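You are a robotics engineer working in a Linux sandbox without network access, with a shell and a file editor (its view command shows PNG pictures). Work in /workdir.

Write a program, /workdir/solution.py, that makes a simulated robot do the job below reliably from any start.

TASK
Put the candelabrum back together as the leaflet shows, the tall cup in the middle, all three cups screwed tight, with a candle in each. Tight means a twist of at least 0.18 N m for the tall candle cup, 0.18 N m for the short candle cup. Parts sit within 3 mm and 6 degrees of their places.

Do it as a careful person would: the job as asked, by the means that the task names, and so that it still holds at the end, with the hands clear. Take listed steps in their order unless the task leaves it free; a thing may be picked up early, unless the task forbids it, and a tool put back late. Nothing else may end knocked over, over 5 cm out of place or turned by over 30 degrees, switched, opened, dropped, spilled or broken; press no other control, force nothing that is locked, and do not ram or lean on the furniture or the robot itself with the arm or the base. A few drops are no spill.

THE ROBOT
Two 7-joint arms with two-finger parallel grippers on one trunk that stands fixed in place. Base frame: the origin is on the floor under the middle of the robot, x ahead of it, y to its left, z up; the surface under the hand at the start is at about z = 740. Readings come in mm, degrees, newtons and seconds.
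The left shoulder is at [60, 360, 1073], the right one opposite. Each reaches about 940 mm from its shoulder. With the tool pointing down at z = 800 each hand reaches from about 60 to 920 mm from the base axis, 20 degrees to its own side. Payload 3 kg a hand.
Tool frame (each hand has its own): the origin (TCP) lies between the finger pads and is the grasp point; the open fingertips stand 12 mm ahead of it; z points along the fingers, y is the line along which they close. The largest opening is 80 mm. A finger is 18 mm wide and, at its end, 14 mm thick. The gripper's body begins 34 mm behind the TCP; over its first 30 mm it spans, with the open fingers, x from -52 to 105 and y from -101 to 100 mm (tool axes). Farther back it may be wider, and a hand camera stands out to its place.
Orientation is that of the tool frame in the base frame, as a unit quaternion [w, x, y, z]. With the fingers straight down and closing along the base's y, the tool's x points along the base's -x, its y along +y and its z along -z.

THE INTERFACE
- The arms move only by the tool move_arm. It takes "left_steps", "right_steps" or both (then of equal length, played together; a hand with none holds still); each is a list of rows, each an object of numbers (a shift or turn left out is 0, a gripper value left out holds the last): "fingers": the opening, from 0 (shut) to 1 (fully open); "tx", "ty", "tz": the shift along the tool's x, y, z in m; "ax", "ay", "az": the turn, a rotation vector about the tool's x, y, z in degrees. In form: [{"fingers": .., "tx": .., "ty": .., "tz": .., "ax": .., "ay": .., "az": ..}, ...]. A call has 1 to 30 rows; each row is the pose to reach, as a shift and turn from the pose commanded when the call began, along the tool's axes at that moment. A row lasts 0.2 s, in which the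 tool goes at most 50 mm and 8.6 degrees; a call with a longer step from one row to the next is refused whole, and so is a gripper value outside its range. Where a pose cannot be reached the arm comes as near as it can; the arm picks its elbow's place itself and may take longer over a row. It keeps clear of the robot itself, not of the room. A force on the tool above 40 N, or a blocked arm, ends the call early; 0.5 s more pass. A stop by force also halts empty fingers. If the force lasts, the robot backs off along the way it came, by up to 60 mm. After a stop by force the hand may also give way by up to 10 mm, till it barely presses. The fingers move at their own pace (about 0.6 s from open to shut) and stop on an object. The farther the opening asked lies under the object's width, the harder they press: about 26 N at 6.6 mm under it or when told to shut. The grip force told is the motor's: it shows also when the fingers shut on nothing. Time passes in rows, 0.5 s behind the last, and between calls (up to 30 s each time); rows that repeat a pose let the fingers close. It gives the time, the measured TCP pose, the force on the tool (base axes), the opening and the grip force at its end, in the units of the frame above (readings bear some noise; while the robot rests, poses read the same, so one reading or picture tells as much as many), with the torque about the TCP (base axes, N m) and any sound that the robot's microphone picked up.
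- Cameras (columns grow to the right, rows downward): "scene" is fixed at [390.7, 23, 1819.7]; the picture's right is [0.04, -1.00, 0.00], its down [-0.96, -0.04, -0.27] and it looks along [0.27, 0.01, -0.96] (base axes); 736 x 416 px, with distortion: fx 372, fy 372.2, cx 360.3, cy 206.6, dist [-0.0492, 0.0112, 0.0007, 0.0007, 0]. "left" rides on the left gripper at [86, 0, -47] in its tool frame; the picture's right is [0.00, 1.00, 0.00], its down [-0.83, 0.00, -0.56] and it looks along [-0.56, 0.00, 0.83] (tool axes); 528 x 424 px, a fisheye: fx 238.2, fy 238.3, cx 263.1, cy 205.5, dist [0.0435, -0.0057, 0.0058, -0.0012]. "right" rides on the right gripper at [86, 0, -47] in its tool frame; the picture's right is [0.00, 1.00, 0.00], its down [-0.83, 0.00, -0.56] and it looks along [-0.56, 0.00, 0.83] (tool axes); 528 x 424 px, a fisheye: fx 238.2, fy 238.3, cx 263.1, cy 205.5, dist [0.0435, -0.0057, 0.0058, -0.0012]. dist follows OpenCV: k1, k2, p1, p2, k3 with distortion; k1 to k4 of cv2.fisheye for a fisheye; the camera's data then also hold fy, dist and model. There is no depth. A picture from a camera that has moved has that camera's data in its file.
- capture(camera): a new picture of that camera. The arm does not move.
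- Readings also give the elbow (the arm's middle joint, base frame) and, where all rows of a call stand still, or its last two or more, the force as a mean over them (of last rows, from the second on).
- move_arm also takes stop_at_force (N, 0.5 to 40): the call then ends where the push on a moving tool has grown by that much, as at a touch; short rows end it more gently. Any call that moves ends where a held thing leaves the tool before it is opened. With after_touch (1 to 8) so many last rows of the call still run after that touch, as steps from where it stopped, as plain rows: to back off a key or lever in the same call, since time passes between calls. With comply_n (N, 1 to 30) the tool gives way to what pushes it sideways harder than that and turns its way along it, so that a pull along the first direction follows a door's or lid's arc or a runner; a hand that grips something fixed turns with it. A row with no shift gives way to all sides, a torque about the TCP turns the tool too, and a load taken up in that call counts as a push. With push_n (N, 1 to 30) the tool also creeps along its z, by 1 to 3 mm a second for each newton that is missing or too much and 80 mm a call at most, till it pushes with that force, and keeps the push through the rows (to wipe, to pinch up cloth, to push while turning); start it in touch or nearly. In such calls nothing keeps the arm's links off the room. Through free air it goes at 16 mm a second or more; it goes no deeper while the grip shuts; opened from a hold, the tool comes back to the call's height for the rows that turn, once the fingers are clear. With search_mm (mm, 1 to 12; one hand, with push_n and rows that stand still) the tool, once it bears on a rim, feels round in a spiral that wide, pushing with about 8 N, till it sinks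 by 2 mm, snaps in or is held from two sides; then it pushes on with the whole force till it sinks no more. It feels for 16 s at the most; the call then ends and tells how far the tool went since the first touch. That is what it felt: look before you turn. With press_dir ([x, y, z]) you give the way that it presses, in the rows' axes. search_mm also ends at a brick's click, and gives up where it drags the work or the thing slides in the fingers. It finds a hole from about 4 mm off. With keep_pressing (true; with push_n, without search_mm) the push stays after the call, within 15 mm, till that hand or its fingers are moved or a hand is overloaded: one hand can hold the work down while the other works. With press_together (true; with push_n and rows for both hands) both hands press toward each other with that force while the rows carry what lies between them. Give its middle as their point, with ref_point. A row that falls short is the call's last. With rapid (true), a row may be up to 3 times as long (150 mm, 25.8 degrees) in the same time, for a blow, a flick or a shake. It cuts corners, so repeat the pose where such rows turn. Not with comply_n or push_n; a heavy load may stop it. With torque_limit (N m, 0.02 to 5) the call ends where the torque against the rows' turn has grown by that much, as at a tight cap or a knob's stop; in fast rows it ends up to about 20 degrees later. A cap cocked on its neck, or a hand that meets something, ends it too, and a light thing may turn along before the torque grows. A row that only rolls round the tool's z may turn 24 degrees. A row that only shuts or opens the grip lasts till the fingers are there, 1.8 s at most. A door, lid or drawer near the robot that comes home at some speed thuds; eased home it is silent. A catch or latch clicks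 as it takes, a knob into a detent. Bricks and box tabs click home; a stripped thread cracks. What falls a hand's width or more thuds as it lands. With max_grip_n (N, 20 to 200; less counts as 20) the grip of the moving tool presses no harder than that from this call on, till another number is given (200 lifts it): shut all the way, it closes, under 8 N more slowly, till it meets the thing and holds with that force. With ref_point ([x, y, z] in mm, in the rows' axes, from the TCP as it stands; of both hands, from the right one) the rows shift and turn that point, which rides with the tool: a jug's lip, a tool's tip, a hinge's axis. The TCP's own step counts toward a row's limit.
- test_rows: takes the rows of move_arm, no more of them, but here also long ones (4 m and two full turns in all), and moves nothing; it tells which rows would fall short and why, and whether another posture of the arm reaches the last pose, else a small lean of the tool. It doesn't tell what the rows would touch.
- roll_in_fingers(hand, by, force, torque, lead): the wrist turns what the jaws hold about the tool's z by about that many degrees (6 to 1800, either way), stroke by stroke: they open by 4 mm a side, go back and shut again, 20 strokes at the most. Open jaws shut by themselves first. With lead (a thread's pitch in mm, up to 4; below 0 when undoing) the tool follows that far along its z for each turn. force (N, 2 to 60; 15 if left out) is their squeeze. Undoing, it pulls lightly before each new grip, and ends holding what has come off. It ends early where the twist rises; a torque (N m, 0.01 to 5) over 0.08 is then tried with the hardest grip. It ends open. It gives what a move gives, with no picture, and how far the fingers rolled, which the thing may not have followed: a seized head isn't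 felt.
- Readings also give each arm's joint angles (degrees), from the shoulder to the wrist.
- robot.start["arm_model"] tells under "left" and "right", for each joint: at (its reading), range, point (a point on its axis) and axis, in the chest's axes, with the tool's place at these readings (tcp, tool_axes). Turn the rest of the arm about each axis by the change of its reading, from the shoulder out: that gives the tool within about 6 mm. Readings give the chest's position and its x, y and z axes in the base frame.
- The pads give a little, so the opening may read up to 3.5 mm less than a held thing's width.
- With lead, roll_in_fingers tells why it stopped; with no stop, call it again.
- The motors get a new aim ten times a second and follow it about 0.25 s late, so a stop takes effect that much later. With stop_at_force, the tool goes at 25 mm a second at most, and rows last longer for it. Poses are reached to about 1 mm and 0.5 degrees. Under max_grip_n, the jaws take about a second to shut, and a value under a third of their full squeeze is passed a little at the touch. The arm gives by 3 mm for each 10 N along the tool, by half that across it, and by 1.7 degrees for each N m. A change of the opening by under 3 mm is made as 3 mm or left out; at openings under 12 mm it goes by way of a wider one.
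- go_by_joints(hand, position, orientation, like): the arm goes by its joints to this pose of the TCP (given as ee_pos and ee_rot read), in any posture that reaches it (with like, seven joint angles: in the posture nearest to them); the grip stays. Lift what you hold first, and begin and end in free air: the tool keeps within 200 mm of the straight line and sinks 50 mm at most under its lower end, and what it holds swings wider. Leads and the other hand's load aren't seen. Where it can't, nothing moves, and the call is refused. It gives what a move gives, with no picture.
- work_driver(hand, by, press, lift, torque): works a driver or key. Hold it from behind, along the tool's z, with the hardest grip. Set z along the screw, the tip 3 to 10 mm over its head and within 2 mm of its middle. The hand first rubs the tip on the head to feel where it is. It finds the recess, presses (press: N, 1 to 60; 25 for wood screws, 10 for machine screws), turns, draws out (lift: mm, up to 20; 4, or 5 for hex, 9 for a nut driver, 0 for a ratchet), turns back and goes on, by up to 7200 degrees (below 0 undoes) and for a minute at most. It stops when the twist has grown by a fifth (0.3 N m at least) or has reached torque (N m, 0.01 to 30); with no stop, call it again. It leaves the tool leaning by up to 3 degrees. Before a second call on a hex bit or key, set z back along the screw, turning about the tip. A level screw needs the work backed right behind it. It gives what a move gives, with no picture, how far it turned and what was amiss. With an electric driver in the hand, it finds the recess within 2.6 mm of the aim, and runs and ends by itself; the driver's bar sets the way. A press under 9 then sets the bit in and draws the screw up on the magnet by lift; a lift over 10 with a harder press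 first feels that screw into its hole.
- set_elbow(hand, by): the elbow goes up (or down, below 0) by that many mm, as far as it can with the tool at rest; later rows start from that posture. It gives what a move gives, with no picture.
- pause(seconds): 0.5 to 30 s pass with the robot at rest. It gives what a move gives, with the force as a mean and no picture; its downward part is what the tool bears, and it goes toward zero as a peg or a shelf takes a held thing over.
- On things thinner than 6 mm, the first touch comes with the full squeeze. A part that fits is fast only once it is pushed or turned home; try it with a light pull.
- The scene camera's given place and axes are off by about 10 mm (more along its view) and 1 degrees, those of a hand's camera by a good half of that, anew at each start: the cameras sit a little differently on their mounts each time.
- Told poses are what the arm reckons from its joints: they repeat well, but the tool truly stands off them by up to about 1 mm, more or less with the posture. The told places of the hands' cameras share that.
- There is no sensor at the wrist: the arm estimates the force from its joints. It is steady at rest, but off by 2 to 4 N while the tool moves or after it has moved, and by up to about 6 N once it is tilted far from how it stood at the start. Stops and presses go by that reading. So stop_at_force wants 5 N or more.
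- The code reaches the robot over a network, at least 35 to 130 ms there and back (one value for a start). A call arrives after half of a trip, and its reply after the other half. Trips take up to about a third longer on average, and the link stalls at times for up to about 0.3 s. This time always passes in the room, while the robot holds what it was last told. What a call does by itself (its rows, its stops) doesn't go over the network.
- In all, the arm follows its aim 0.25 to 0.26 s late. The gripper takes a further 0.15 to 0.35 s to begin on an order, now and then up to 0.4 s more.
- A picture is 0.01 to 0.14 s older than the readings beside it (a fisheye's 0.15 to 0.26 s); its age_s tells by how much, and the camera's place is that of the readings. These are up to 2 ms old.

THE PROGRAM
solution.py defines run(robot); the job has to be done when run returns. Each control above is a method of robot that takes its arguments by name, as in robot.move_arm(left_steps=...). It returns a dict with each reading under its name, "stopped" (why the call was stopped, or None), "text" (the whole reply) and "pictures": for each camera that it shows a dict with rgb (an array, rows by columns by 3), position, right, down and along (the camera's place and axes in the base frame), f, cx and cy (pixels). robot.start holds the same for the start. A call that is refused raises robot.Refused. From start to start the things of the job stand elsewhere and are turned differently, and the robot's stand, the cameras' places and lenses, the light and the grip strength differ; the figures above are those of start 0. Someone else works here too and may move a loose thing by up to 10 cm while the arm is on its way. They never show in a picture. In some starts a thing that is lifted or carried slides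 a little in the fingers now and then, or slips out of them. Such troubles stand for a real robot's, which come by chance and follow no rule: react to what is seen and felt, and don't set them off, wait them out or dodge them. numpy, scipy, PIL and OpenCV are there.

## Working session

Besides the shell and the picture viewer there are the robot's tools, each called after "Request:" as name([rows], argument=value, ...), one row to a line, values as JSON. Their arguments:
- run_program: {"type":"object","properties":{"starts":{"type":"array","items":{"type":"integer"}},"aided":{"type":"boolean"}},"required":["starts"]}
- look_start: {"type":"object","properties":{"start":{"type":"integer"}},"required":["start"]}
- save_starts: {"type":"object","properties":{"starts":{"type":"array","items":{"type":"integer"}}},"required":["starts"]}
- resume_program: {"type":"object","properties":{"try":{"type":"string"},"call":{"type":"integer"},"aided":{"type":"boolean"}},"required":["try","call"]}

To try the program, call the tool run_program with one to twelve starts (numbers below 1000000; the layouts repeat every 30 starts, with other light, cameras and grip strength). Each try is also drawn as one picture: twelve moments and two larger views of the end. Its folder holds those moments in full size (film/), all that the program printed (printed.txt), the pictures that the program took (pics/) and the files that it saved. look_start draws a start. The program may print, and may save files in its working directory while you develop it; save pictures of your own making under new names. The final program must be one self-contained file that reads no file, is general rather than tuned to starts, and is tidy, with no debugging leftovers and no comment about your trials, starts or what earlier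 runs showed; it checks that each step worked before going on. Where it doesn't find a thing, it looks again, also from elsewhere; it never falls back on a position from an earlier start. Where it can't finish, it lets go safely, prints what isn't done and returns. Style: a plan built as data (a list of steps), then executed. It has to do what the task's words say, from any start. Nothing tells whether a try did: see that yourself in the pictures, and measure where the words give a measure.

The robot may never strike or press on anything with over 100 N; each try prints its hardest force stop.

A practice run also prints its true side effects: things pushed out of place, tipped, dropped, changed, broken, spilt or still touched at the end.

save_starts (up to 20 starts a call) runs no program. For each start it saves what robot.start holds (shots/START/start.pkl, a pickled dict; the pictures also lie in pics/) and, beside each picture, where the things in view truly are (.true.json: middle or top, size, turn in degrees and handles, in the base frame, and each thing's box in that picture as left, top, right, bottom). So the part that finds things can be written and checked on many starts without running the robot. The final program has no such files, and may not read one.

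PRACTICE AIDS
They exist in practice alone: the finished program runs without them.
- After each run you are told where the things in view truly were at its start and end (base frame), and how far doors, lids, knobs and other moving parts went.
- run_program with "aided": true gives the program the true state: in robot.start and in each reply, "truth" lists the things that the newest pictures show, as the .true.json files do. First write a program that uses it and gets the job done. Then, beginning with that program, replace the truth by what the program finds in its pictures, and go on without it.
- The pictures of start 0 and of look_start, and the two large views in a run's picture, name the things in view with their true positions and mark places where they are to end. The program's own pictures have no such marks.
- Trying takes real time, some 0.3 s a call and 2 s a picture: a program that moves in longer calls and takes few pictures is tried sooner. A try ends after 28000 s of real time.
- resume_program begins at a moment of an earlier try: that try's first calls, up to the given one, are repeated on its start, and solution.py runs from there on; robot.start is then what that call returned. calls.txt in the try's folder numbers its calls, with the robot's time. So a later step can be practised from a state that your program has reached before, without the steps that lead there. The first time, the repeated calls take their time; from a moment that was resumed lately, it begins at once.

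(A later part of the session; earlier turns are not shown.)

```bash
cd /workdir && sed -n 110,150p src/c_vision.py; cat src/d_room.py src/e_arm.py src/f_hand.py
```

```text
            self.maps["tones"] = red - blue, green - (red + blue) / 2, (red + green + blue) / 3
        return self.maps["tones"]

    def warmth(self):
        """Yellowness with the part taken out that comes from shade; the table's is zero."""
        if "warmth" not in self.maps:
            yellow, green, bright = self.tones()
            warm = yellow + 0.14 * bright
            tones = sample(cv2.merge([yellow, green, warm]), self.table_pixels(far=1000))
            bare = tones[(np.abs(tones[:, :2]) < (0.15, 0.05)).all(1), 2]
            self.maps["warmth"] = warm - np.median(bare if len(bare) else warm)
        return self.maps["warmth"]

    def likeness(self, stuff):
        """A map that drops by about 1 where a thing of this stuff ends."""
        if stuff not in self.maps:
            yellow, green, bright = self.tones()
            if stuff == "brass":
                like = ramp(yellow, 0.35, 0.8) * ramp(green + 0.15 * yellow, -0.12, 0.02)
                # Where the lamp glares on it, brass is white, with pale and dark seams.
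                glare = ramp(self.rgb[..., 0], 205, 232)
                pale = np.maximum(glare, ramp(self.warmth(), 0.11, 0.32))
                pale = cv2.morphologyEx(pale, cv2.MORPH_CLOSE, disc(2))
                like = np.maximum(like, np.minimum(pale, cv2.dilate(glare, disc(7))))
            elif stuff == "ruby":
                like = ramp(-green, 0.08, 0.3)
            elif stuff == "wax":
                like = ramp(self.warmth(), 0.02, 0.2) - ramp(self.warmth(), 0.33, 0.48) + bright / 2
            elif stuff == "marble":
                like = green.clip(-0.05, 0.2) / 0.1 + yellow.clip(-0.1, 0.2) / 0.3
            else:
                like = -bright / 0.5 - yellow
            self.maps[stuff] = like.astype(np.float32)
        return self.maps[stuff]

    def colours(self):
        """Linear colours with the hue stressed, in which edges are pinned down."""
        if "colours" not in self.maps:
            red, green, blue = cv2.split(cv2.GaussianBlur(self.rgb, (0, 0), 0.6)
                                         * np.exp(-self.eye.tint).astype(np.float32))
            self.maps["colours"] = cv2.merge([red - blue, 1.5 * (green - (red + blue) / 2),
# ---------------------------------------------------------------- the room

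class Room:
    """What stands on and around the table besides the parts, as maps of the distance to it."""
    CELL, CORNER, SIZE = 2.5, np.array([200.0, -600.0]), (400, 580)
    LOW_HEIGHT = 22.0           # of racks and trays
    WALL_GAP = 16.0             # between the table and the wall on its left
    LEAN = 0.42                 # how far a propped-up leaflet recedes for each mm of height

    def __init__(self, views, parts):
        x, y = np.indices(self.SIZE) * self.CELL + self.CORNER[:, None, None]
        cells = np.dstack([x, y, np.full(self.SIZE, TABLE)])
        seen, bare, bright = np.zeros((3, *self.SIZE))
        for view in views:
            pixels = view.project(cells)
            yellow, green, warm = (sample(cv2.GaussianBlur(tone, (0, 0), 1.0), pixels)
                                   for tone in (*view.tones()[:2], view.warmth()))
            rays = cells - view.pose()[0]
            steep = ramp(-rays[..., 2] / np.linalg.norm(rays, axis=2), 0.35, 0.7)
            weight = steep * sample(view.usable() & (1 - view.cover(parts, 3)), pixels)
            seen += weight
            bare += weight * ((warm < 0.1) & (np.abs(green) < 0.06))
            bright += weight * (yellow > 0.5)
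        to_part = np.min([np.hypot(x - cx, y - cy) - radius for part in parts
                          for cx, cy, radius, _ in columns(part)], 0)
        labels, _ = ndimage.label(opened((bare > 0.3 * seen) | ((seen < 0.5) & (to_part < 30)), 2))
        table = labels == np.bincount(labels[labels > 0]).argmax()
        coloured = cv2.dilate(opened(~table & (bright > 0.6 * seen), 3).astype(np.uint8), disc(4)) > 0
        labels, _ = ndimage.label(opened(~table & ~coloured, 5) & (x > 370))
        large = np.bincount(labels.ravel()) * self.CELL ** 2 > 120 ** 2
        tall = ndimage.binary_fill_holes(large[labels] & (labels > 0))
        self.wall = float(np.median(np.where(table, y, 0).max(1)[(x[:, 0] > 420) & (x[:, 0] < 800)]))
        self.masks = opened(~table & ~tall, 5) & (x > 370), tall & (y < self.wall - 25), ~table
        self.low, self.leaning, self.edge = (
            ndimage.distance_transform_edt(~mask).astype(np.float32) * self.CELL for mask in self.masks)

    def lookup(self, distances, points):
        index = np.round((points[..., :2] - self.CORNER) / self.CELL).astype(int)
        return distances[index[..., 0].clip(0, self.SIZE[0] - 1), index[..., 1].clip(0, self.SIZE[1] - 1)]

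    def distance(self, points):
        height = points[..., 2] - TABLE
        low = np.hypot(self.lookup(self.low, points), (height - self.LOW_HEIGHT).clip(0))
        drawn_back = points - self.LEAN * height[..., None] * np.array([1.0, 0.0, 0.0])
        return np.minimum(np.minimum(low, 0.9 * self.lookup(self.leaning, drawn_back)),
                          self.wall + self.WALL_GAP - points[..., 1])


def columns(part):
    """Upright cylinders (x, y, radius, top) that enclose the part."""
    kind = part.kind
    if not part.stands and not kind.extra:
        heights = np.linspace(0.3 * kind.radius, kind.height - 0.3 * kind.radius, 6)
        spine = part.at(heights[:, None] * UP)
        return np.c_[spine[:, :2], np.full(6, kind.radius + 1), spine[:, 2] + kind.radius]
    found = []
    for piece in kind.slices:
        points = part.at(piece)
        middle = points[:, :2].mean(0)
        found.append([*middle, np.linalg.norm(points[:, :2] - middle, axis=1).max(), points[:, 2].max()])
    return np.array(found)


# ---------------------------------------------------------------- the arms
# A pose is (x, y, z, yaw, pitch): the fingers close along a level line, and lean toward yaw by
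# pitch. Yaw isn't wrapped, so it also tells which way the wrist is wound.

def tool_axes(poses):
    yaw, pitch = np.radians(poses[..., 3:4]), np.radians(poses[..., 4:5])
    ahead = np.concatenate([np.cos(yaw), np.sin(yaw), 0 * yaw], -1)
    return np.stack([-np.cos(pitch) * ahead - np.sin(pitch) * UP, np.cross(UP, ahead),
                     np.sin(pitch) * ahead - np.cos(pitch) * UP], -1)


def raised(pose, by):
    return pose + np.array([0.0, 0.0, by, 0.0, 0.0])


def between(waypoints, step=14.0, spin=7.0):
    """Poses along the straight legs through these waypoints, without the first."""
    legs = []
    for a, b in zip(waypoints, waypoints[1:]):
        count = max(np.linalg.norm(b[:3] - a[:3]) / step, np.linalg.norm(b[3:] - a[3:]) / spin, 1)
        legs.append(np.linspace(a, b, int(np.ceil(count)) + 1)[1:])
    return np.vstack(legs)


def finger_balls(opening):
    """Balls (x, y, z, radius with a margin) that cover the fingers, in the tool frame."""
    return np.array([(x, side * (opening / 2 + out), z, 5.5) for side in (1, -1) for x in (-6, 0, 6)
                     for out, z in ((3, 9), (11, 9), (11, 0), (17, -10), (23, -22), (23, -30))])


PALM_BALLS = np.array(
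    [(x, y, -45, 17) for x in (-13, 0, 13) for y in np.linspace(-90, 90, 13)]
    + [(0, y, z, 31) for y in np.linspace(-78, 78, 7) for z in (-68, -95)]
    + [(-43, y, z, 14) for y in (-8, 8) for z in (-49, -61, -73)]
    + [(45, 0, -77, 14), (60, 0, -70, 14)]
    + [ball for y in (-7, 7) for ball in ((88, y, -52, 15), (97, y, -66, 17))]
    + [(0, y, -128, 40) for y in (-62, 62)] + [(0, 0, z, 58) for z in (-130, -170, -210, -250)], float)


class Arm:
    """The kinematics of one arm."""

    def __init__(self, name, start):
        model, chest = start["arm_model"][name], np.array(start["chest axes"], float)
        self.inward = -1.0 if name == "left" else 1.0
        self.first = np.array(model["at"], float)
        self.points = np.array(start["chest position"]) + np.array(model["point"]) @ chest
        self.axes = np.array(model["axis"]) @ chest
        self.axes /= np.linalg.norm(self.axes, axis=1, keepdims=True)
        self.tcp = np.array(start[name + "_ee_pos"], float)
        self.rot = matrix_of(start[name + "_ee_rot"])
        self.shoulder = self.points[0]
        self.limits = np.array(model["range"], float) + (6, -6)
        self.limits[3] = 41, 172
        self.limits[4] = -110, 110
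        self.limits[6] += 7, -7

    def chain(self, angles):
        """Points on the joints' axes, these axes, the TCP and the tool's axes, for many postures."""
        rot, shift = np.eye(3), np.zeros((len(angles), 3))
        points, axes = [], []
        for point, axis, angle in zip(self.points, self.axes, np.radians(angles - self.first).T):
            points.append(rot @ point + shift)
            cross = np.cross(np.eye(3), axis)
            rot = rot @ (np.eye(3) + np.sin(angle)[:, None, None] * cross
                         + (1 - np.cos(angle))[:, None, None] * (cross @ cross))
            axes.append(rot @ axis)
            shift = points[-1] - rot @ point
        return np.stack(points, 1), np.stack(axes, 1), rot @ self.tcp + shift, rot @ self.rot

    def improve(self, angles, poses, locked=()):
        """The least change of the joints toward these poses, and what they missed them by."""
        points, axes, tcp, rot = self.chain(angles)
        miss = np.c_[poses[:, :3] - tcp, 150 * np.cross(rot, tool_axes(poses), axis=1).sum(2)]
        slopes = np.concatenate([np.cross(axes, tcp[:, None] - points), 300 * axes], 2)
        slopes[:, list(locked)] = 0.0
        step = np.linalg.solve(slopes @ slopes.transpose(0, 2, 1) + 30 * np.eye(7),
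                               slopes @ miss[..., None])[..., 0]
        step /= np.maximum(1, np.abs(step).max(1, keepdims=True) / 0.35)
        return angles + np.degrees(step), np.linalg.norm(miss, axis=1)

    def solve(self, poses):
        """The usual postures for these poses, and which of them the arm reaches with room to spare.

        In them the elbow is up, and the upper arm never points outward.
        """
        flange = poses[:, :3] - 207 * tool_axes(poses)[..., 2] - self.shoulder
        bearing = np.degrees(np.arctan2(flange[:, 1], flange[:, 0]))
        angles = np.tile([0.0, 10.0, 0.0, 115.0, 0.0, 55.0, 0.0], (len(poses), 1))
        angles[:, 0] = (bearing * self.inward).clip(3) * self.inward * np.sign(self.axes[0, 2])
        angles[:, 6] = (poses[:, 3] - bearing) * np.sign(self.axes[6, 2])
        for _ in range(16):
            angles, miss = self.improve(angles, poses, locked=[0])
            angles[:, 3] = angles[:, 3].clip(33, 178)
        within = (angles > self.limits[:, 0]) & (angles < self.limits[:, 1])
        wrist_steady = (np.abs(angles[:, 4]) < 70) | (angles[:, 5] > 20)
        return angles, within.all(1) & wrist_steady & (miss < 1.5)

    def follow(self, angles, pose):
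        """The posture that the robot itself takes for a pose close by; it drifts from the usual one."""
        for _ in range(2):
            angles = self.improve(angles[None], pose[None])[0][0]
        return angles

    def has_drifted(self, angles, usual):
        """Whether the elbow is far from its usual place, or sticks out to the side more than usual."""
        now, meant = self.chain(np.array([angles, usual]))[0][:, 3] - self.shoulder
        sticks_out = -self.inward * now[1] > max(48, 12 - self.inward * meant[1])
        return sticks_out or np.linalg.norm(now - meant) > 45

    def link_balls(self, angles):
        """Balls that cover the wrist, the forearm and the elbow in these postures."""
        points, axes, tcp, rot = self.chain(angles)
        wrist, elbow = points[:, 5], points[:, 3]
        back = axes[:, 4] * np.sign(((elbow - wrist) * axes[:, 4]).sum(1, keepdims=True))
        side = axes[:, 5] * self.inward * np.sign(self.axes[5, 1])
        middles = [(wrist + tcp - 207 * rot[..., 2]) / 2] + [
            wrist + along * back + out * side
            for along, out in ((0, 0), (0, 72), (65, 80), (130, 72), (195, 40), (260, 0), (340, 0))]
        middles += [elbow + 58 * axes[:, 3], elbow - 58 * axes[:, 3]]
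        radii = np.tile([68.0, 72, 76, 72, 70, 75, 80, 85, 62, 62], (len(angles), 1))
        return np.dstack([np.stack(middles, 1), radii])

    def wound_up(self, pose):
        """The pose, turned so far clockwise that the wrist has no half turn left that way."""
        limit = (self.limits[6] * np.sign(self.axes[6, 2])).min()
        return np.r_[pose[:3], yaw_of(pose[:3] - self.shoulder) + limit + 70, pose[4]]

    def within_reach(self, pose):
        """The pose, shifted level if the arm would have to stretch or fold up for it."""
        flange = pose[:3] - 207 * tool_axes(pose)[:, 2] - self.shoulder
        out = np.hypot(*flange[:2])
        wanted = np.clip(out, 340 if flange[2] < 170 else 290, 84 + np.sqrt(700 ** 2 - flange[2] ** 2))
        return pose + np.r_[flange[:2] / out * (wanted - out), 0, 0, 0]


def distance_to(cylinders, points):
    """How far each point is from the nearest of these upright cylinders."""
    nearest = np.full(points.shape[:-1], 500.0)
    for x, y, radius, top in cylinders:
        aside = np.hypot(points[..., 0] - x, points[..., 1] - y) - radius
        nearest = np.minimum(nearest, np.hypot(aside.clip(0), (points[..., 2] - top).clip(0)))
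    return nearest


SPARE = 16.0                    # how much wider than a part the fingers open for it


class Hand:
    """One arm with its gripper and camera."""

    def __init__(self, robot, reading, name):
        self.robot, self.reading, self.name = robot, reading, name
        self.arm, self.eye = Arm(name, robot.start), Eye()
        self.held = None            # the part in the fingers
        self.hold = None            # a copy of that part, placed in the tool frame

    @property
    def pos(self):
        return np.array(self.reading[self.name + "_ee_pos"], float)

    @property
    def rot(self):
        return matrix_of(self.reading[self.name + "_ee_rot"])

    @property
    def angles(self):
        return np.array(self.reading[self.name + "_joint angles"], float)

    @property
    def opening(self):
        return float(self.reading[self.name + "_gripper_width"])

    @property
    def pose(self):
        rot = self.rot
        yaw = yaw_of(np.cross(rot[:, 1], UP))
        wound = yaw_of(self.pos - self.arm.shoulder) + self.angles[6] * np.sign(self.arm.axes[6, 2])
        pitch = np.degrees(np.arctan2(rot[:, 2] @ heading(yaw), -rot[2, 2]))
        return np.r_[self.pos, wound + wrap(yaw - wound), pitch]

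    def call(self, control, **arguments):
        """Runs one of the robot's controls; tells why it stopped, if it did."""
        try:
            self.reading.update(getattr(self.robot, control)(**arguments))
        except self.robot.Refused as refusal:
            raise Upset(f"the robot refused: {refusal}") from refusal
        stop = self.reading["stopped"]
        if self.held and (self.opening < 0.4 * self.held.kind.width or "left the tool" in (stop or "")):
            raise Dropped(self.let_slip())
        return stop

    def rows(self, rows, **options):
        return self.call("move_arm", **{self.name + "_steps": rows}, **options)

    def move(self, *waypoints, pace=36.0, opening=None, **options):
        """Goes along straight legs, so many mm to a row; tells why it stopped, if it did."""
        poses = between([self.pose, *np.repeat(waypoints, 2, axis=0)], pace, 7.5)
        fingers = {} if opening is None else {"fingers": min(1.0, opening / 80)}
        for batch in np.array_split(poses, -(-len(poses) // 26)):
            steps = np.c_[(batch[:, :3] - self.pos) @ self.rot / 1000, turn_of(self.rot.T @ tool_axes(batch))]
            stop = self.rows([dict(zip(("tx", "ty", "tz", "ax", "ay", "az"), step), **fingers)
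                              for step in steps.tolist()], **options)
            if stop:
                return stop
        return None

    def go(self, *waypoints, **options):
        """A move through free air."""
        stop = self.move(*waypoints, **options)
        if stop:
            raise Upset(f"the {self.name} hand was stopped on its way: {stop}")

    def lower(self, pose, force, pace=4.0):
        """Goes slowly toward the pose till it touches something; tells how far it fell short."""
        self.move(pose, pace=pace, stop_at_force=force)
        return self.pos[2] - pose[2]

    def take_posture(self, angles):
        """Swings the elbow round while the tool stays where it is."""
        stop = self.call("go_by_joints", hand=self.name, position=self.pos.tolist(),
                         orientation=list(self.reading[self.name + "_ee_rot"]), like=angles.tolist())
        if stop:
            raise Upset(f"the {self.name} arm was stopped: {stop}")

    def grip(self, opening, **options):
        self.rows([{"fingers": float(min(1.0, opening / 80))}], **options)

    def roll(self, by):
        """Turns the tool clockwise about its axis; tells the twist against that, in N m."""
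        self.rows([{"az": by}])
        return self.reading[self.name + "_ft_torque"][2]

    def look(self):
        picture = self.robot.capture(camera=self.name)["pictures"][self.name]
        return View(self.eye, picture, self.pos, self.rot, self.opening, self.held and self.carried())

    def carried(self):
        """The held part where it is now."""
        return self.hold.riding(self.pos, self.rot)

    def let_slip(self):
        """Notes that the held part is gone from the fingers; returns it."""
        part, self.held, self.hold = self.held, None, None
        below = resting(part.kind, self.pos)
        part.pos, part.rot, part.state, part.tumbled = below.pos, below.rot, "lost", True
        return part

    def release(self):
        """Opens the fingers; returns the part that they held."""
        part, carried, opening = self.held, self.carried(), opening_for(self.hold)
        self.held = self.hold = None
        part.pos, part.rot, part.state = carried.pos, carried.rot, "loose"
        part.moves += 1
        self.grip(opening)
        return part


def askew(hold):
    """The angle between the held part's axis and the faces of the fingers."""
    return np.degrees(np.arcsin(min(1.0, abs(hold.rot[1, 2]))))


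def by_ends(hold):
    return askew(hold) > 60


def width_of(hold):
    """The opening at which the fingers meet the part."""
    angle = np.radians(askew(hold))
    return hold.kind.height if by_ends(hold) else (hold.kind.width + 18 * np.sin(angle)) / np.cos(angle)


def opening_for(hold):
    return min(80.0, width_of(hold) + SPARE)


def hold_of(part, pose):
    """The part in the tool frame once the fingers have shut on it at this pose, and centred it."""
    axes = tool_axes(pose)
    hold = replace(part, pos=(part.pos - pose[:3]) @ axes, rot=axes.T @ part.rot, state="held")
    gripped = hold.middle if by_ends(hold) else hold.at((0, 0, -hold.pos @ hold.rot[:, 2]))
    hold.pos[1] -= gripped[1]
    return hold
```

```bash
cd /workdir && cat src/g_bench.py
```

```text
# ---------------------------------------------------------------- getting about

PARKED = {"left": np.array([370.0, 400.0, 1100.0, 0.0, 0.0]),
          "right": np.array([380.0, -480.0, 1100.0, 0.0, 0.0])}
YAWS = np.arange(-270, 271, 15)
HALF_TURNS = np.arange(-360, 361, 180)
PITCHES = (0, 12, -12, 24, -24, -35, -30, -47)  # of grasps on parts that stand
TIPPING_PITCHES = (24, -48, 20, 29, -44, -53)   # and of those that stand a lying part up
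FINE_YAWS = np.arange(-270, 271, 5)
FINE_PITCHES = sorted(range(-64, 45, 4), key=abs)


def grasp_poses(part, yaws, pitch, grip, aside=0.0):
    """Poses that take the part so far over its foot, and so far aside of the middle of the pads."""
    poses = np.array([(0.0, 0.0, 0.0, yaw, pitch) for yaw in np.ravel(yaws)])
    across, closing, along = np.moveaxis(tool_axes(poses), 2, 0)
    aim = part.middle if by_ends(hold_of(part, poses[0])) else part.at((0, 0, grip))
    poses[:, :3] = aim - (5 if part.stands else 6.5) * along + aside * np.cross(closing, UP)
    poses[:, 2] = np.maximum(poses[:, 2], part.span[0] + 1.5 - 12 * along[:, 2] + 9 * np.abs(across[:, 2]))
    return poses


def grasp_sets(part, fine=False):
    """Sets of like poses that take the part, the most useful first; fine ones serve in tight places.

    A part that lies is best taken aslant, to be stood up. Else it's taken from above to be laid
    elsewhere: by its sides, by its ends or askew.
    """
    kind, pitches = part.kind, FINE_PITCHES if fine else PITCHES
    if part.stands:
        yaws = FINE_YAWS if fine else YAWS
        if kind is ARM:
            yaws = yaw_of(part.rot[:, 0]) + np.add.outer(HALF_TURNS, np.arange(-36, 37, 6 if fine else 12))
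        sets = [(yaws, pitch, kind.grip, aside) for aside in ((0, 4, -4) if fine else (0,))
                for pitch in pitches]
    else:
        to_top = yaw_of(part.rot[:, 2])
        sets = [(to_top + HALF_TURNS[int(pitch > 0)::2], pitch, kind.grip) for pitch in TIPPING_PITCHES]
        turned = ([0], [90], [18, -18], [36, -36]) if part.tilt > 75 else ([0],)
        sets += [(to_top + np.add.outer(HALF_TURNS, by), pitch, grip)
                 for by in turned for grip in (kind.grip, *kind.other_grips) for pitch in pitches]
    for arguments in sets:
        yield grasp_poses(part, *arguments)


def hover_over(part):
    """How far over the grasp the fingers are clear of the part, and the camera has it in view."""
    top = TABLE + ROD.height if part.kind is BASE else part.span[1]
    return max(40.0, top + 25 - part.at((0, 0, part.kind.grip))[2])


def upright_pitch(hold):
    """The pitch at which the held part stands upright; held by its ends, it never does."""
    return 180.0 if by_ends(hold) else float(np.degrees(np.arctan2(-hold.rot[0, 2], -hold.rot[2, 2])))


def resting_pitches(part, hold):
    """The pitches at which the held part may be let go: upright, so that it falls upright, or as it lay."""
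    upright = upright_pitch(hold)
    pitches = [pitch for pitch in dict.fromkeys(np.clip(upright, (-72, -55, -44), (48, 29, 24)))
               if abs(pitch - upright) < 0.7 * part.kind.tipping and askew(hold) < 10]
    if not part.stands:
        pitches.append(0.0 if by_ends(hold) else upright - np.sign(upright) * max(part.kind.tilts))
    return pitches


def held_at(hold, foot, yaw):
    """The pose that brings the held part, upright, with its foot to this point."""
    pose = np.array([0.0, 0.0, 0.0, yaw, upright_pitch(hold)])
    pose[:3] = foot - tool_axes(pose) @ hold.pos
    return pose


def set_down_at(hold, spot, yaw, pitch):
    """The pose at which the held part touches the table with its middle over this spot."""
    pose = np.array([0.0, 0.0, 0.0, yaw, pitch])
    there = hold.riding(np.zeros(3), tool_axes(pose))
    pose[:3] = *(spot - there.middle)[:2], TABLE - there.span[0]
    return pose


def routes(arm, start, goal, lowest):
    """Ways from start to goal: up, across and down.

    Some level the tool on top, and some halt there to turn the wrist.
    """
    if apart(start, goal) < 25:
        yield [goal]
    in_front = arm.shoulder + 480 * heading(20 * arm.inward)
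    for height in np.arange(max(start[2], goal[2], lowest), 1135, 30):
        for level in (False, True) if max(abs(start[4]), abs(goal[4])) > 22 else (False,):
            ends = [arm.within_reach(np.r_[pose[:2], height, pose[3], 0 if level else pose[4]])
                    for pose in (start, goal)]
            up, down = ([raised(pose, min(45, height - pose[2]))] if level else [] for pose in (start, goal))
            yield [*up, *ends, *down, goal]
            for halt in ((start + goal) / 2, in_front):
                swings = [yaw_of(halt[:3] - arm.shoulder) - yaw_of(end[:3] - arm.shoulder) for end in ends]
                halts = [arm.within_reach(np.r_[halt[:2], height, end[3] + swing, end[4]])
                         for end, swing in zip(ends, swings)]
                yield [*up, ends[0], *halts, ends[1], *down, goal]


class Bench:
    """What is known of the table, and how the hands get about over it."""

    def __init__(self, robot):
        reading = dict(robot.start)
        self.left, self.right = self.hands = [Hand(robot, reading, name) for name in HANDS]
        self.parts = []
        self.room = None
        self.hard_pressed = False       # whether the usual grasps and margins have left no way

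    @property
    def least_gap(self):
        """The clearance that a pose needs; the balls that stand for the hand are 5 mm too large."""
        return -3.0 if self.hard_pressed else 1.0

    def other(self, hand):
        return self.right if hand is self.left else self.left

    def standing(self, but=None):
        """All parts that no hand holds."""
        return [part for part in self.parts if part.state != "held" and part is not but]

    def clearance(self, hand, poses, opening, parts, hold=None, target=None):
        """The room left around the hand, its load and its arm at each pose; -100 if out of reach.

        The target is a part that only the fingers may touch.
        """
        angles, reached = hand.arm.solve(poses)
        gaps = np.full(len(poses), -100.0)
        if not reached.any():
            return gaps
        poses, links = poses[reached], hand.arm.link_balls(angles[reached])
        tips = finger_balls(opening)
        if hold is not None:
            points = hold.at(hold.kind.points[::5])
            tips = np.vstack([tips, np.c_[points, np.full(len(points), 3.0)]])
        balls = np.vstack([tips, PALM_BALLS])
        middles = poses[:, None, :3] + balls[:, :3] @ tool_axes(poses).transpose(0, 2, 1)
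        middles = np.concatenate([middles, links[..., :3]], 1)
        distance = distance_to([c for part in parts for c in columns(part)], middles)
        if self.room:
            distance = np.minimum(distance, self.room.distance(middles))
        body = distance[:, len(tips):]
        np.minimum(body, middles[:, len(tips):, 2] - TABLE, out=body)
        idle = self.other(hand)
        parked = PARKED[idle.name]
        for *middle, radius in [(*raised(parked, 70)[:3], 125),
                                *idle.arm.link_balls(idle.arm.solve(parked[None])[0])[0]]:
            np.minimum(body, np.linalg.norm(middles[:, len(tips):] - middle, axis=2) - radius, out=body)
        if target is not None:
            palm = slice(len(tips), len(balls))
            to_target = cKDTree(target.at(target.kind.points)).query(middles[:, palm])[0]
            distance[:, palm][to_target < balls[palm, 3] - 2] = 0.0
        gaps[reached] = (distance - np.r_[balls[:, 3], links[0, :, 3]]).min(1)
        return gaps

    def easy(self, hand, poses, lift, opening, parts, sweep=(), hold=None, target=None):
        """Those of the poses that the hand can get to and go down to, each with its least clearance.

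        They also have room to turn by the angles of the sweep. Roomy ones that need little turning
        come first.
        """
        ways = [raised(poses, lift * share) for share in (0.0, 0.4, 1.0)]
        ways += [poses + (0, 0, 0, by, 0) for by in sweep]
        gaps = self.clearance(hand, np.vstack(ways), opening, parts, hold, target)
        gaps = gaps.reshape(len(ways), -1).min(0)
        turning = (np.abs(poses[:, 3] - hand.pose[3])
                   + 0.5 * np.abs(poses[:, 3] - yaw_of(poses[0, :3] - hand.arm.shoulder)))
        cut_off = []
        for index in np.argsort(turning / 22 - np.minimum(gaps, 18)):
            if gaps[index] > self.least_gap and all(abs(poses[index, 3] - yaw) > 20 for yaw in cut_off):
                if any(self.free_routes(hand, PARKED[hand.name], ways[2][index], opening, parts, hold)):
                    yield poses[index], gaps[index]
                else:
                    cut_off.append(poses[index, 3])

    def free_routes(self, hand, start, goal, opening, parts, hold):
        """Routes that have room all along, each better than the one before."""
        at_ends = self.clearance(hand, np.array([start, goal]), opening, parts, hold)
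        lowest = TABLE + 100 + (hold.at(hold.kind.points)[:, 2].max() if hold else 0)
        best = -np.inf
        for route in routes(hand.arm, start, goal, lowest):
            poses = between([start, *route])
            if 25 - 0.25 * len(poses) < best:
                continue
            gaps = self.clearance(hand, poses, opening, parts, hold)
            off = [np.linalg.norm((poses - end) * (1, 1, 0, 1.5, 1.5), axis=1) for end in (start, goal)]
            if at_ends[0] == -100:
                gaps[(gaps == -100) & (np.linalg.norm(poses - start, axis=1) < 60)] = 25
            excused = np.max([(25 - max(gap, 0)) * ramp(d, 70, 10) for gap, d in zip(at_ends, off)], 0)
            score = min(25, (gaps + excused.clip(0)).min()) - 0.25 * len(poses)
            if gaps.min() >= max(min(self.least_gap - 1, *at_ends) - 1, -20) and score > best:
                best = score
                yield route

    def travel(self, hand, goal, opening=None):
        """Goes to the goal by a free route, the other hand parked."""
        idle, parked = self.other(hand), PARKED[hand.name]
        if goal is not parked and apart(idle.pos, PARKED[idle.name]) > 30:
            self.travel(idle, PARKED[idle.name])
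        width = max(hand.opening, opening or 0)
        for stops in ((hand.pose, goal), (hand.pose, parked, goal)):
            legs = [list(self.free_routes(hand, *ends, width, self.standing(), hand.hold))
                    for ends in zip(stops, stops[1:])]
            if all(legs):
                break
        else:
            raise NoWay(f"there is no free way for the {hand.name} hand")
        route = [corner for leg in legs for corner in leg[-1]]
        options = dict(pace=34.0 if hand.held else 42.0, opening=opening)
        ahead, angles = [], hand.angles
        for start, corner in zip([hand.pose, *route], route):
            poses = between([start, corner])
            gaps = self.clearance(hand, poses, width, self.standing(), hand.hold)
            for pose, usual, gap in zip(poses, hand.arm.solve(poses)[0], gaps):
                angles = hand.arm.follow(angles, pose)
                if gap > 15 and hand.arm.has_drifted(angles, usual):
                    hand.go(*ahead, pose, **options)
                    hand.take_posture(usual)
                    ahead, angles = [], usual
            ahead.append(corner)
        hand.go(*ahead, **options)
```

```bash
cd /workdir && cat src/h_lookout.py
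```

```text
# ---------------------------------------------------------------- keeping track of the parts

OUTLOOKS = {                    # (x, y, yaw, pitch) from which the cameras cover the table
    "right": ((430, -150, 0, -20), (520, -130, 80, -15), (720, -170, 80, -10), (700, -130, 0, -10),
              (620, -90, -70, -15)),
    "left": ((440, 360, 0, -20), (500, 300, -85, -15), (720, 320, -85, -10), (720, 380, 0, -10),
             (740, 300, 80, -10), (520, 270, 80, -15), (660, 170, 0, -10))}
OUTLOOK_HEIGHT = 1030.0
PAST_THE_FINGERS = ((14, 0), (45, 0), (40, 50), (40, -50))      # (how far, which way) the hand shifts
BESIDE_THE_ARM = ((30, 90), (30, -90), (45, 70), (45, -70))     # for a free view of a post


def outlooks(hand, height=OUTLOOK_HEIGHT, aside=0.0):
    return [hand.arm.within_reach(np.array([x, y + aside * hand.arm.inward, height, yaw, pitch], float))
            for x, y, yaw, pitch in OUTLOOKS[hand.name]]


def gap_between(a, b):
    """How far two parts are apart as seen from above."""
    a, b = columns(a)[:, None], columns(b)[None]
    return (np.linalg.norm(a[..., :2] - b[..., :2], axis=2) - a[..., 2] - b[..., 2]).min()


class Lookout(Bench):
    """Finds the parts, and notices when they are moved."""

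    def __init__(self, robot):
        super().__init__(robot)
        self.parts = [replace(resting(kind, (-500, 0), tilt=kind.tilts[0]), state="lost")
                      for kind, count in INVENTORY.items() for _ in range(count)]
        self.base = self.parts[0]
        self.rod = Part(ROD, self.base.pos, state="fitted")
        self.parts.append(self.rod)
        self.seats = {self.rod: (MIDDLE, 0.0)}      # each fitted part's post and height
        self.swing = 0.0                            # the direction of the cross arm
        self.oddities = []                          # places of patches that have been looked into

    def which(self, *states):
        return [part for part in self.parts if part.state in states]

    def post(self, side):
        """The point of the table under the rod, or under one of the cross arm's studs."""
        return self.base.pos + side * STUD_OUT * heading(self.swing)

    def seated(self, kind, side, height):
        return Part(kind, self.post(side) + height * UP, turn(self.swing * UP), "fitted")

    def arrange(self):
        """Moves the fitted parts along with the base and the cross arm."""
        for part, seat in self.seats.items():
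            placed = self.seated(part.kind, *seat)
            part.pos, part.rot, part.state = placed.pos, placed.rot, "fitted"

    def put(self, part, seen):
        part.moves += part.state == "lost" or apart(part.middle, seen.middle) > 6
        part.pos, part.rot, part.state = seen.pos, seen.rot, "loose"
        self.arrange()

    def hiding(self, view, part):
        """A mask of where other parts cover this one, or blend in with it."""
        camera = view.pose()[0]
        far = np.linalg.norm(part.middle - camera)
        return view.cover([other for other in self.which("loose", "fitted") if other is not part and (
            other.kind.stuff == part.kind.stuff or np.linalg.norm(other.middle - camera) < far)], 1)

    def refit(self, part, views, freedoms=None, reaches=(5, 3, 2)):
        return fit(part, views, freedoms, reaches, {view: self.hiding(view, part) for view in views})

    def survey(self):
        """Looks the table over, calibrates the cameras, finds the parts and maps the room."""
        views = []
        for hand in (self.right, self.left):
            own = []
            for pose in outlooks(hand):
                self.travel(hand, pose)
                own.append(hand.look())
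            hand.eye.tint = np.median([view.table_tint() for view in own], 0)
            calibrate_roughly(hand.eye, own)
            views += own
        self.identify(views)
        for part in self.which("loose"):
            for view in seeing(views, part):
                note_sighting(view, part, self.hiding(view, part))
        for hand in self.hands:
            calibrate(hand.eye)
        for part in self.which("loose"):
            self.put(part, self.refit(part, seeing(views, part))[0])
        self.identify(views)
        self.room = Room(views, self.which("loose", "fitted"))
        if self.which("lost"):
            self.find_lost(self.left)
            self.room = Room(views, self.parts)

    def identify(self, views):
        """Looks for the lost parts in these views: first for the large ones, then for the small."""
        for large in (True, False):
            lost = [part for part in self.which("lost") if (part.kind in (BASE, ARM)) == large]
            known = self.which("loose") if self.base.state == "lost" else self.which("loose", "fitted")
            found = [entry for kind in dict.fromkeys(part.kind for part in lost)
                     for entry in candidates([part for part in lost if part.kind is kind], views, known)]
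            for support, seen in sorted(found, key=lambda entry: -entry[0] - 0.07 * entry[1].as_usual):
                wanted = [part for part in lost if part.kind is seen.kind and part.state == "lost"]
                if (wanted and support > self.proof_needed(seen)
                        and all(gap_between(seen, other) > -8 for other in self.which("loose"))):
                    self.put(min(wanted, key=lambda part: apart(part.middle, seen.middle)), seen)

    def proof_needed(self, seen):
        """The support that a find needs: more if it's off the bare table, or has fallen over."""
        if self.room and self.room.lookup(self.room.leaning, seen.middle) == 0:
            return 1.0
        if self.room and self.room.lookup(self.room.low, seen.middle) == 0:
            return 0.68
        return 0.25 if seen.kind is BASE else 0.42 if seen.as_usual else 0.55

    def strays(self, view):
        """(stuff, place) for the patches on the bare table that no known part explains."""
        known = self.which("loose", "fitted")
        for stuff in ("brass", "ruby", "wax", "marble"):
            for middle, area, _ in blobs(view, stuff, known):
                place = view.on_level(middle, TABLE + 15)
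                size = np.sqrt(area) / view.scale(place)
                if (size > (45 if stuff == "marble" else 14) and view.overlooks(place)
                        and self.room.lookup(self.room.edge, place) > 20
                        and distance_to(np.vstack([columns(part) for part in known]), place) > 8
                        and all(apart(place, other) > 25 for other in self.oddities)):
                    self.oddities.append(place)
                    yield stuff, place

    def is_there(self, part, view):
        """Whether the picture shows the part where it should be; None if it can't tell."""
        hidden, own = self.hiding(view, part), view.cover([part]) > 0
        votes = view.votes(part.kind.stuff, hidden)[own]
        if (not view.overlooks(part.middle) or view.shows(part.at(part.kind.points)).mean() < 0.6
                or np.abs(votes).sum() <= 0.5 * own.sum()):
            return None
        if votes.sum() > (0.3 if part is self.base else -0.1) * np.abs(votes).sum():
            return True
        seen, support = fit(part, [view], reaches=(5, 3, 2), hidden={view: hidden})
        return support > 0.3 and apart(seen.middle, part.middle) < 8

    def follow_swing(self, view):
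        """Turns the model of the fitted cross arm to where the picture shows it; tells by how much."""
        riders = [part for part, (post, _) in self.seats.items()
                  if part.kind is ARM or (post != MIDDLE and part.kind.stuff == "brass")]
        others = [part for part in self.which("loose", "fitted") if part not in (self.base, *riders)]
        votes = view.votes("brass", view.cover(others, 1))

        def agreement(by):
            spin, foot = turn(by * UP), self.base.pos
            return votes[view.cover([replace(part, pos=foot + spin @ (part.pos - foot), rot=spin @ part.rot)
                                     for part in riders]) > 0].sum()

        rough = max(range(-90, 91, 3), key=lambda by: agreement(by) - 3 * abs(by))
        by = max(rough + np.arange(-2, 2.1, 0.5), key=agreement)
        if abs(by) <= 2 or agreement(by) <= max(0, agreement(0) + 150):
            return 0.0
        self.swing += by
        self.arrange()
        return by

    def look(self, hand):
        """Takes a picture and holds the parts against it; none may have been moved."""
        view, turned = hand.look(), 0.0
        if (self.cross_arm().state == "fitted" and apart(self.base.pos, view.pose()[0]) < 260
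                and self.is_there(self.base, view) is not False):
            turned = self.follow_swing(view)
        there = {part: self.is_there(part, view) for part in self.which("loose")}
        before = {part: part.middle for part in there}
        for part in there:
            if there[part] is False:
                part.state = "lost"
        self.identify([view])
        for stuff, place in list(self.strays(view)):
            for part in there:
                if (there[part] is None and part.kind.stuff == stuff
                        and apart(part.middle, place) < 115 + part.kind.radius):
                    part.state = "lost"
        for part, place in before.items():
            if part.state == "lost" or apart(part.middle, place) > 6:
                raise Upset(f"the {part.kind.name} isn't where it was")
        if abs(turned) > 7:
            raise Upset("the cross arm has turned")
        return view

    def examine(self, part, view):
        """Takes a part's pose from a close picture; one that may have fallen over is tried in all poses."""
        guesses = [part]
        if part.tumbled:
            guesses += [resting(part.kind, part.middle, yaw, tilt, part.span[0])
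                        for tilt in part.kind.tilts for yaw in range(0, 360, 45 if tilt else 360)]
        hidden, axis = {view: self.hiding(view, part)}, part.rot[:, 2]
        seen, support = max((fit(guess, [view], reaches=(5, 3, 2), hidden=hidden) for guess in guesses),
                            key=lambda entry: entry[1] + 0.04 * (entry[0].rot[:, 2] @ axis > 0.9))
        if support < (0.2 if part is self.base else 0.4):
            part.state, part.tumbled = "lost", part.moves > 1
            raise Upset(f"the {part.kind.name} doesn't look as expected")
        self.put(part, seen)
        part.tumbled = False
        if seen.rot[:, 2] @ axis < 0.95:
            raise Upset(f"the {part.kind.name} lies otherwise than it seemed to")

    def find_lost(self, hand):
        """Looks from one place after another till all parts are found, with this hand first."""
        if not self.which("lost"):
            return
        last = self.which("lost")[0].middle
        height = max(OUTLOOK_HEIGHT - 40, 45 + max(part.span[1] for part in self.standing()))
        height += 55 if hand.held else 0
        places = [(hand, hand.arm.within_reach(np.r_[(last - 30 * heading(yaw))[:2], height, yaw, -10]))
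                  for yaw in yaw_of(last - hand.arm.shoulder) + hand.arm.inward * np.array([0, 90])
                  if last[0] > 0]
        for aside in (0.0, 70.0):
            for looker in sorted(self.hands, key=lambda each: apart(each.arm.shoulder, last)):
                poses = outlooks(looker, max(height, OUTLOOK_HEIGHT), aside)
                places += [(looker, pose) for pose in sorted(poses, key=lambda pose: apart(pose, last))]
        views = []
        for looker, pose in places:
            try:
                self.travel(looker, pose)
            except NoWay:
                continue
            views.append(looker.look())
            self.identify(views[-6:])
            if not self.which("lost"):
                return
            for part in self.which("lost"):
                part.tumbled |= len(views) >= 2
        raise Failed("can't find the " + " and the ".join(part.kind.name for part in self.which("lost")))

    def topmost(self, side):
        """What the next part goes onto at this post: the bright threaded end of the rod or stud, or a cup."""
        stack = [part for part, (post, _) in self.seats.items() if post == side and part.kind.hole]
        if stack and stack[-1].kind in CUPS:
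            return stack[-1]
        radius, top = (ROD if side == MIDDLE else STUD).profile[-1]
        top += 0.0 if side == MIDDLE else self.cross_arm().pos[2] - TABLE
        foot = max([top - 15.2] + [part.pos[2] + part.kind.hole[1] - TABLE for part in stack])
        end = Kind("end of the post", "steel", ((radius, foot), (radius, top - 0.5), (radius - 0.5, top)))
        return self.seated(end, side, 0.0)

    def cross_arm(self):
        return next(part for part in self.parts if part.kind is ARM)

    def aim(self, hand, side, hover):
        """Where the top of this post is, seen from near this pose; the hand shifts till the post shows."""
        asides = BESIDE_THE_ARM if hand.held is self.cross_arm() else PAST_THE_FINGERS
        poses = np.array([hover + np.r_[far * heading(hover[3] + by), 0, 0] for far, by in asides])
        gaps = self.clearance(hand, poses, hand.opening, self.standing(), hand.hold)
        for pose in [*poses[gaps > 2], hover]:
            self.travel(hand, pose)
            view = self.look(hand)
            if hand.held:
                self.check_hold(hand, view)
            top = self.find_post(view, side)
            if top is not None:
                return top
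        self.base.state = "lost"
        raise Upset(f"the {self.topmost(side).kind.name} isn't to be seen")

    def find_post(self, view, side):
        """Where the top of this post is by this picture; None if it doesn't show clearly."""
        seen, support = self.refit(self.base, [view], reaches=(18, 9, 4, 2))
        if support > 0.35 and apart(seen.pos, self.base.pos) > 5:
            self.put(self.base, seen)
            raise Upset("the marble base isn't where it was")
        top = self.topmost(side)
        hidden = {view: self.hiding(view, top)} if top.kind in CUPS else None
        seen, support = max((fit(replace(top, pos=top.at((x, y, 0))), [view],
                                 shifts((1, 0, 0), (0, 1, 0), doubt=2.0), (5, 3, 2, 2), hidden)
                             for x in (0, -3, 3) for y in (0, -3, 3, -6, 6)),
                            key=lambda entry: entry[1] - 0.02 * apart(entry[0].pos, top.pos))
        if support < 0.45 or view.shows(top.at(top.kind.points)).mean() < 0.5:
            return None
        if side == MIDDLE:
            self.put(self.base, replace(self.base, pos=self.base.pos + seen.pos - top.pos))
        else:
            self.swing += wrap(yaw_of(side * (seen.pos - self.base.pos)) - self.swing)
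            self.arrange()
        return seen.at((0, 0, seen.kind.height))

    def check_hold(self, hand, view):
        """Takes the held part's place between the fingers from the picture, and follows it if it has slid."""
        bare, part = View(hand.eye, view.lens, view.tool_pos, view.tool_rot, view.opening), hand.carried()
        across = shifts(hand.rot[:, 1], doubt=0.5) + (turns(UP, doubt=3.0) if part.kind is ARM else [])
        sliding = shifts(UP, doubt=3.0) + shifts(hand.rot[:, 0], doubt=0.3) + turns(hand.rot[:, 1], doubt=2.0)
        seen, support = fit(part, [bare], across, (12, 6, 3, 2) if part.kind is ARM else (3, 2))
        slid, better = fit(part, [bare], across + sliding, (14, 7, 3, 2))
        slide = np.abs(slid.at(part.kind.points) - part.at(part.kind.points)).max()
        if better > support + 0.15 and slide > 2.5:
            seen, support = slid, better
        if support >= 0.4:
            hand.hold = replace(seen, pos=(seen.pos - hand.pos) @ hand.rot, rot=hand.rot.T @ seen.rot)

    def is_seated(self, part, view):
        """Whether the picture shows a fitted part at its place, rather than higher up or not at all."""
        if part.kind is CANDLE:
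            # Paper looks like wax, so a candle is judged where it hides its cup.
            cup = self.topmost(self.seats[part][0])
            hides = view.cover([cup]) & view.cover([replace(part, pos=cup.at((0, 0, cup.kind.height)))])
            return view.votes("wax", 1 - hides).sum() > 0
        alike = [other for other in self.which("loose", "fitted")
                 if other is not part and other.kind.stuff in (part.kind.stuff, "steel")]
        votes = view.votes(part.kind.stuff, view.cover(alike, 1))
        agreed, rise = max((votes[view.cover([replace(part, pos=part.pos + rise * UP)]) > 0].sum(), rise)
                           for rise in range(-4, 40, 2))
        return agreed > 0 and rise <= 4
```

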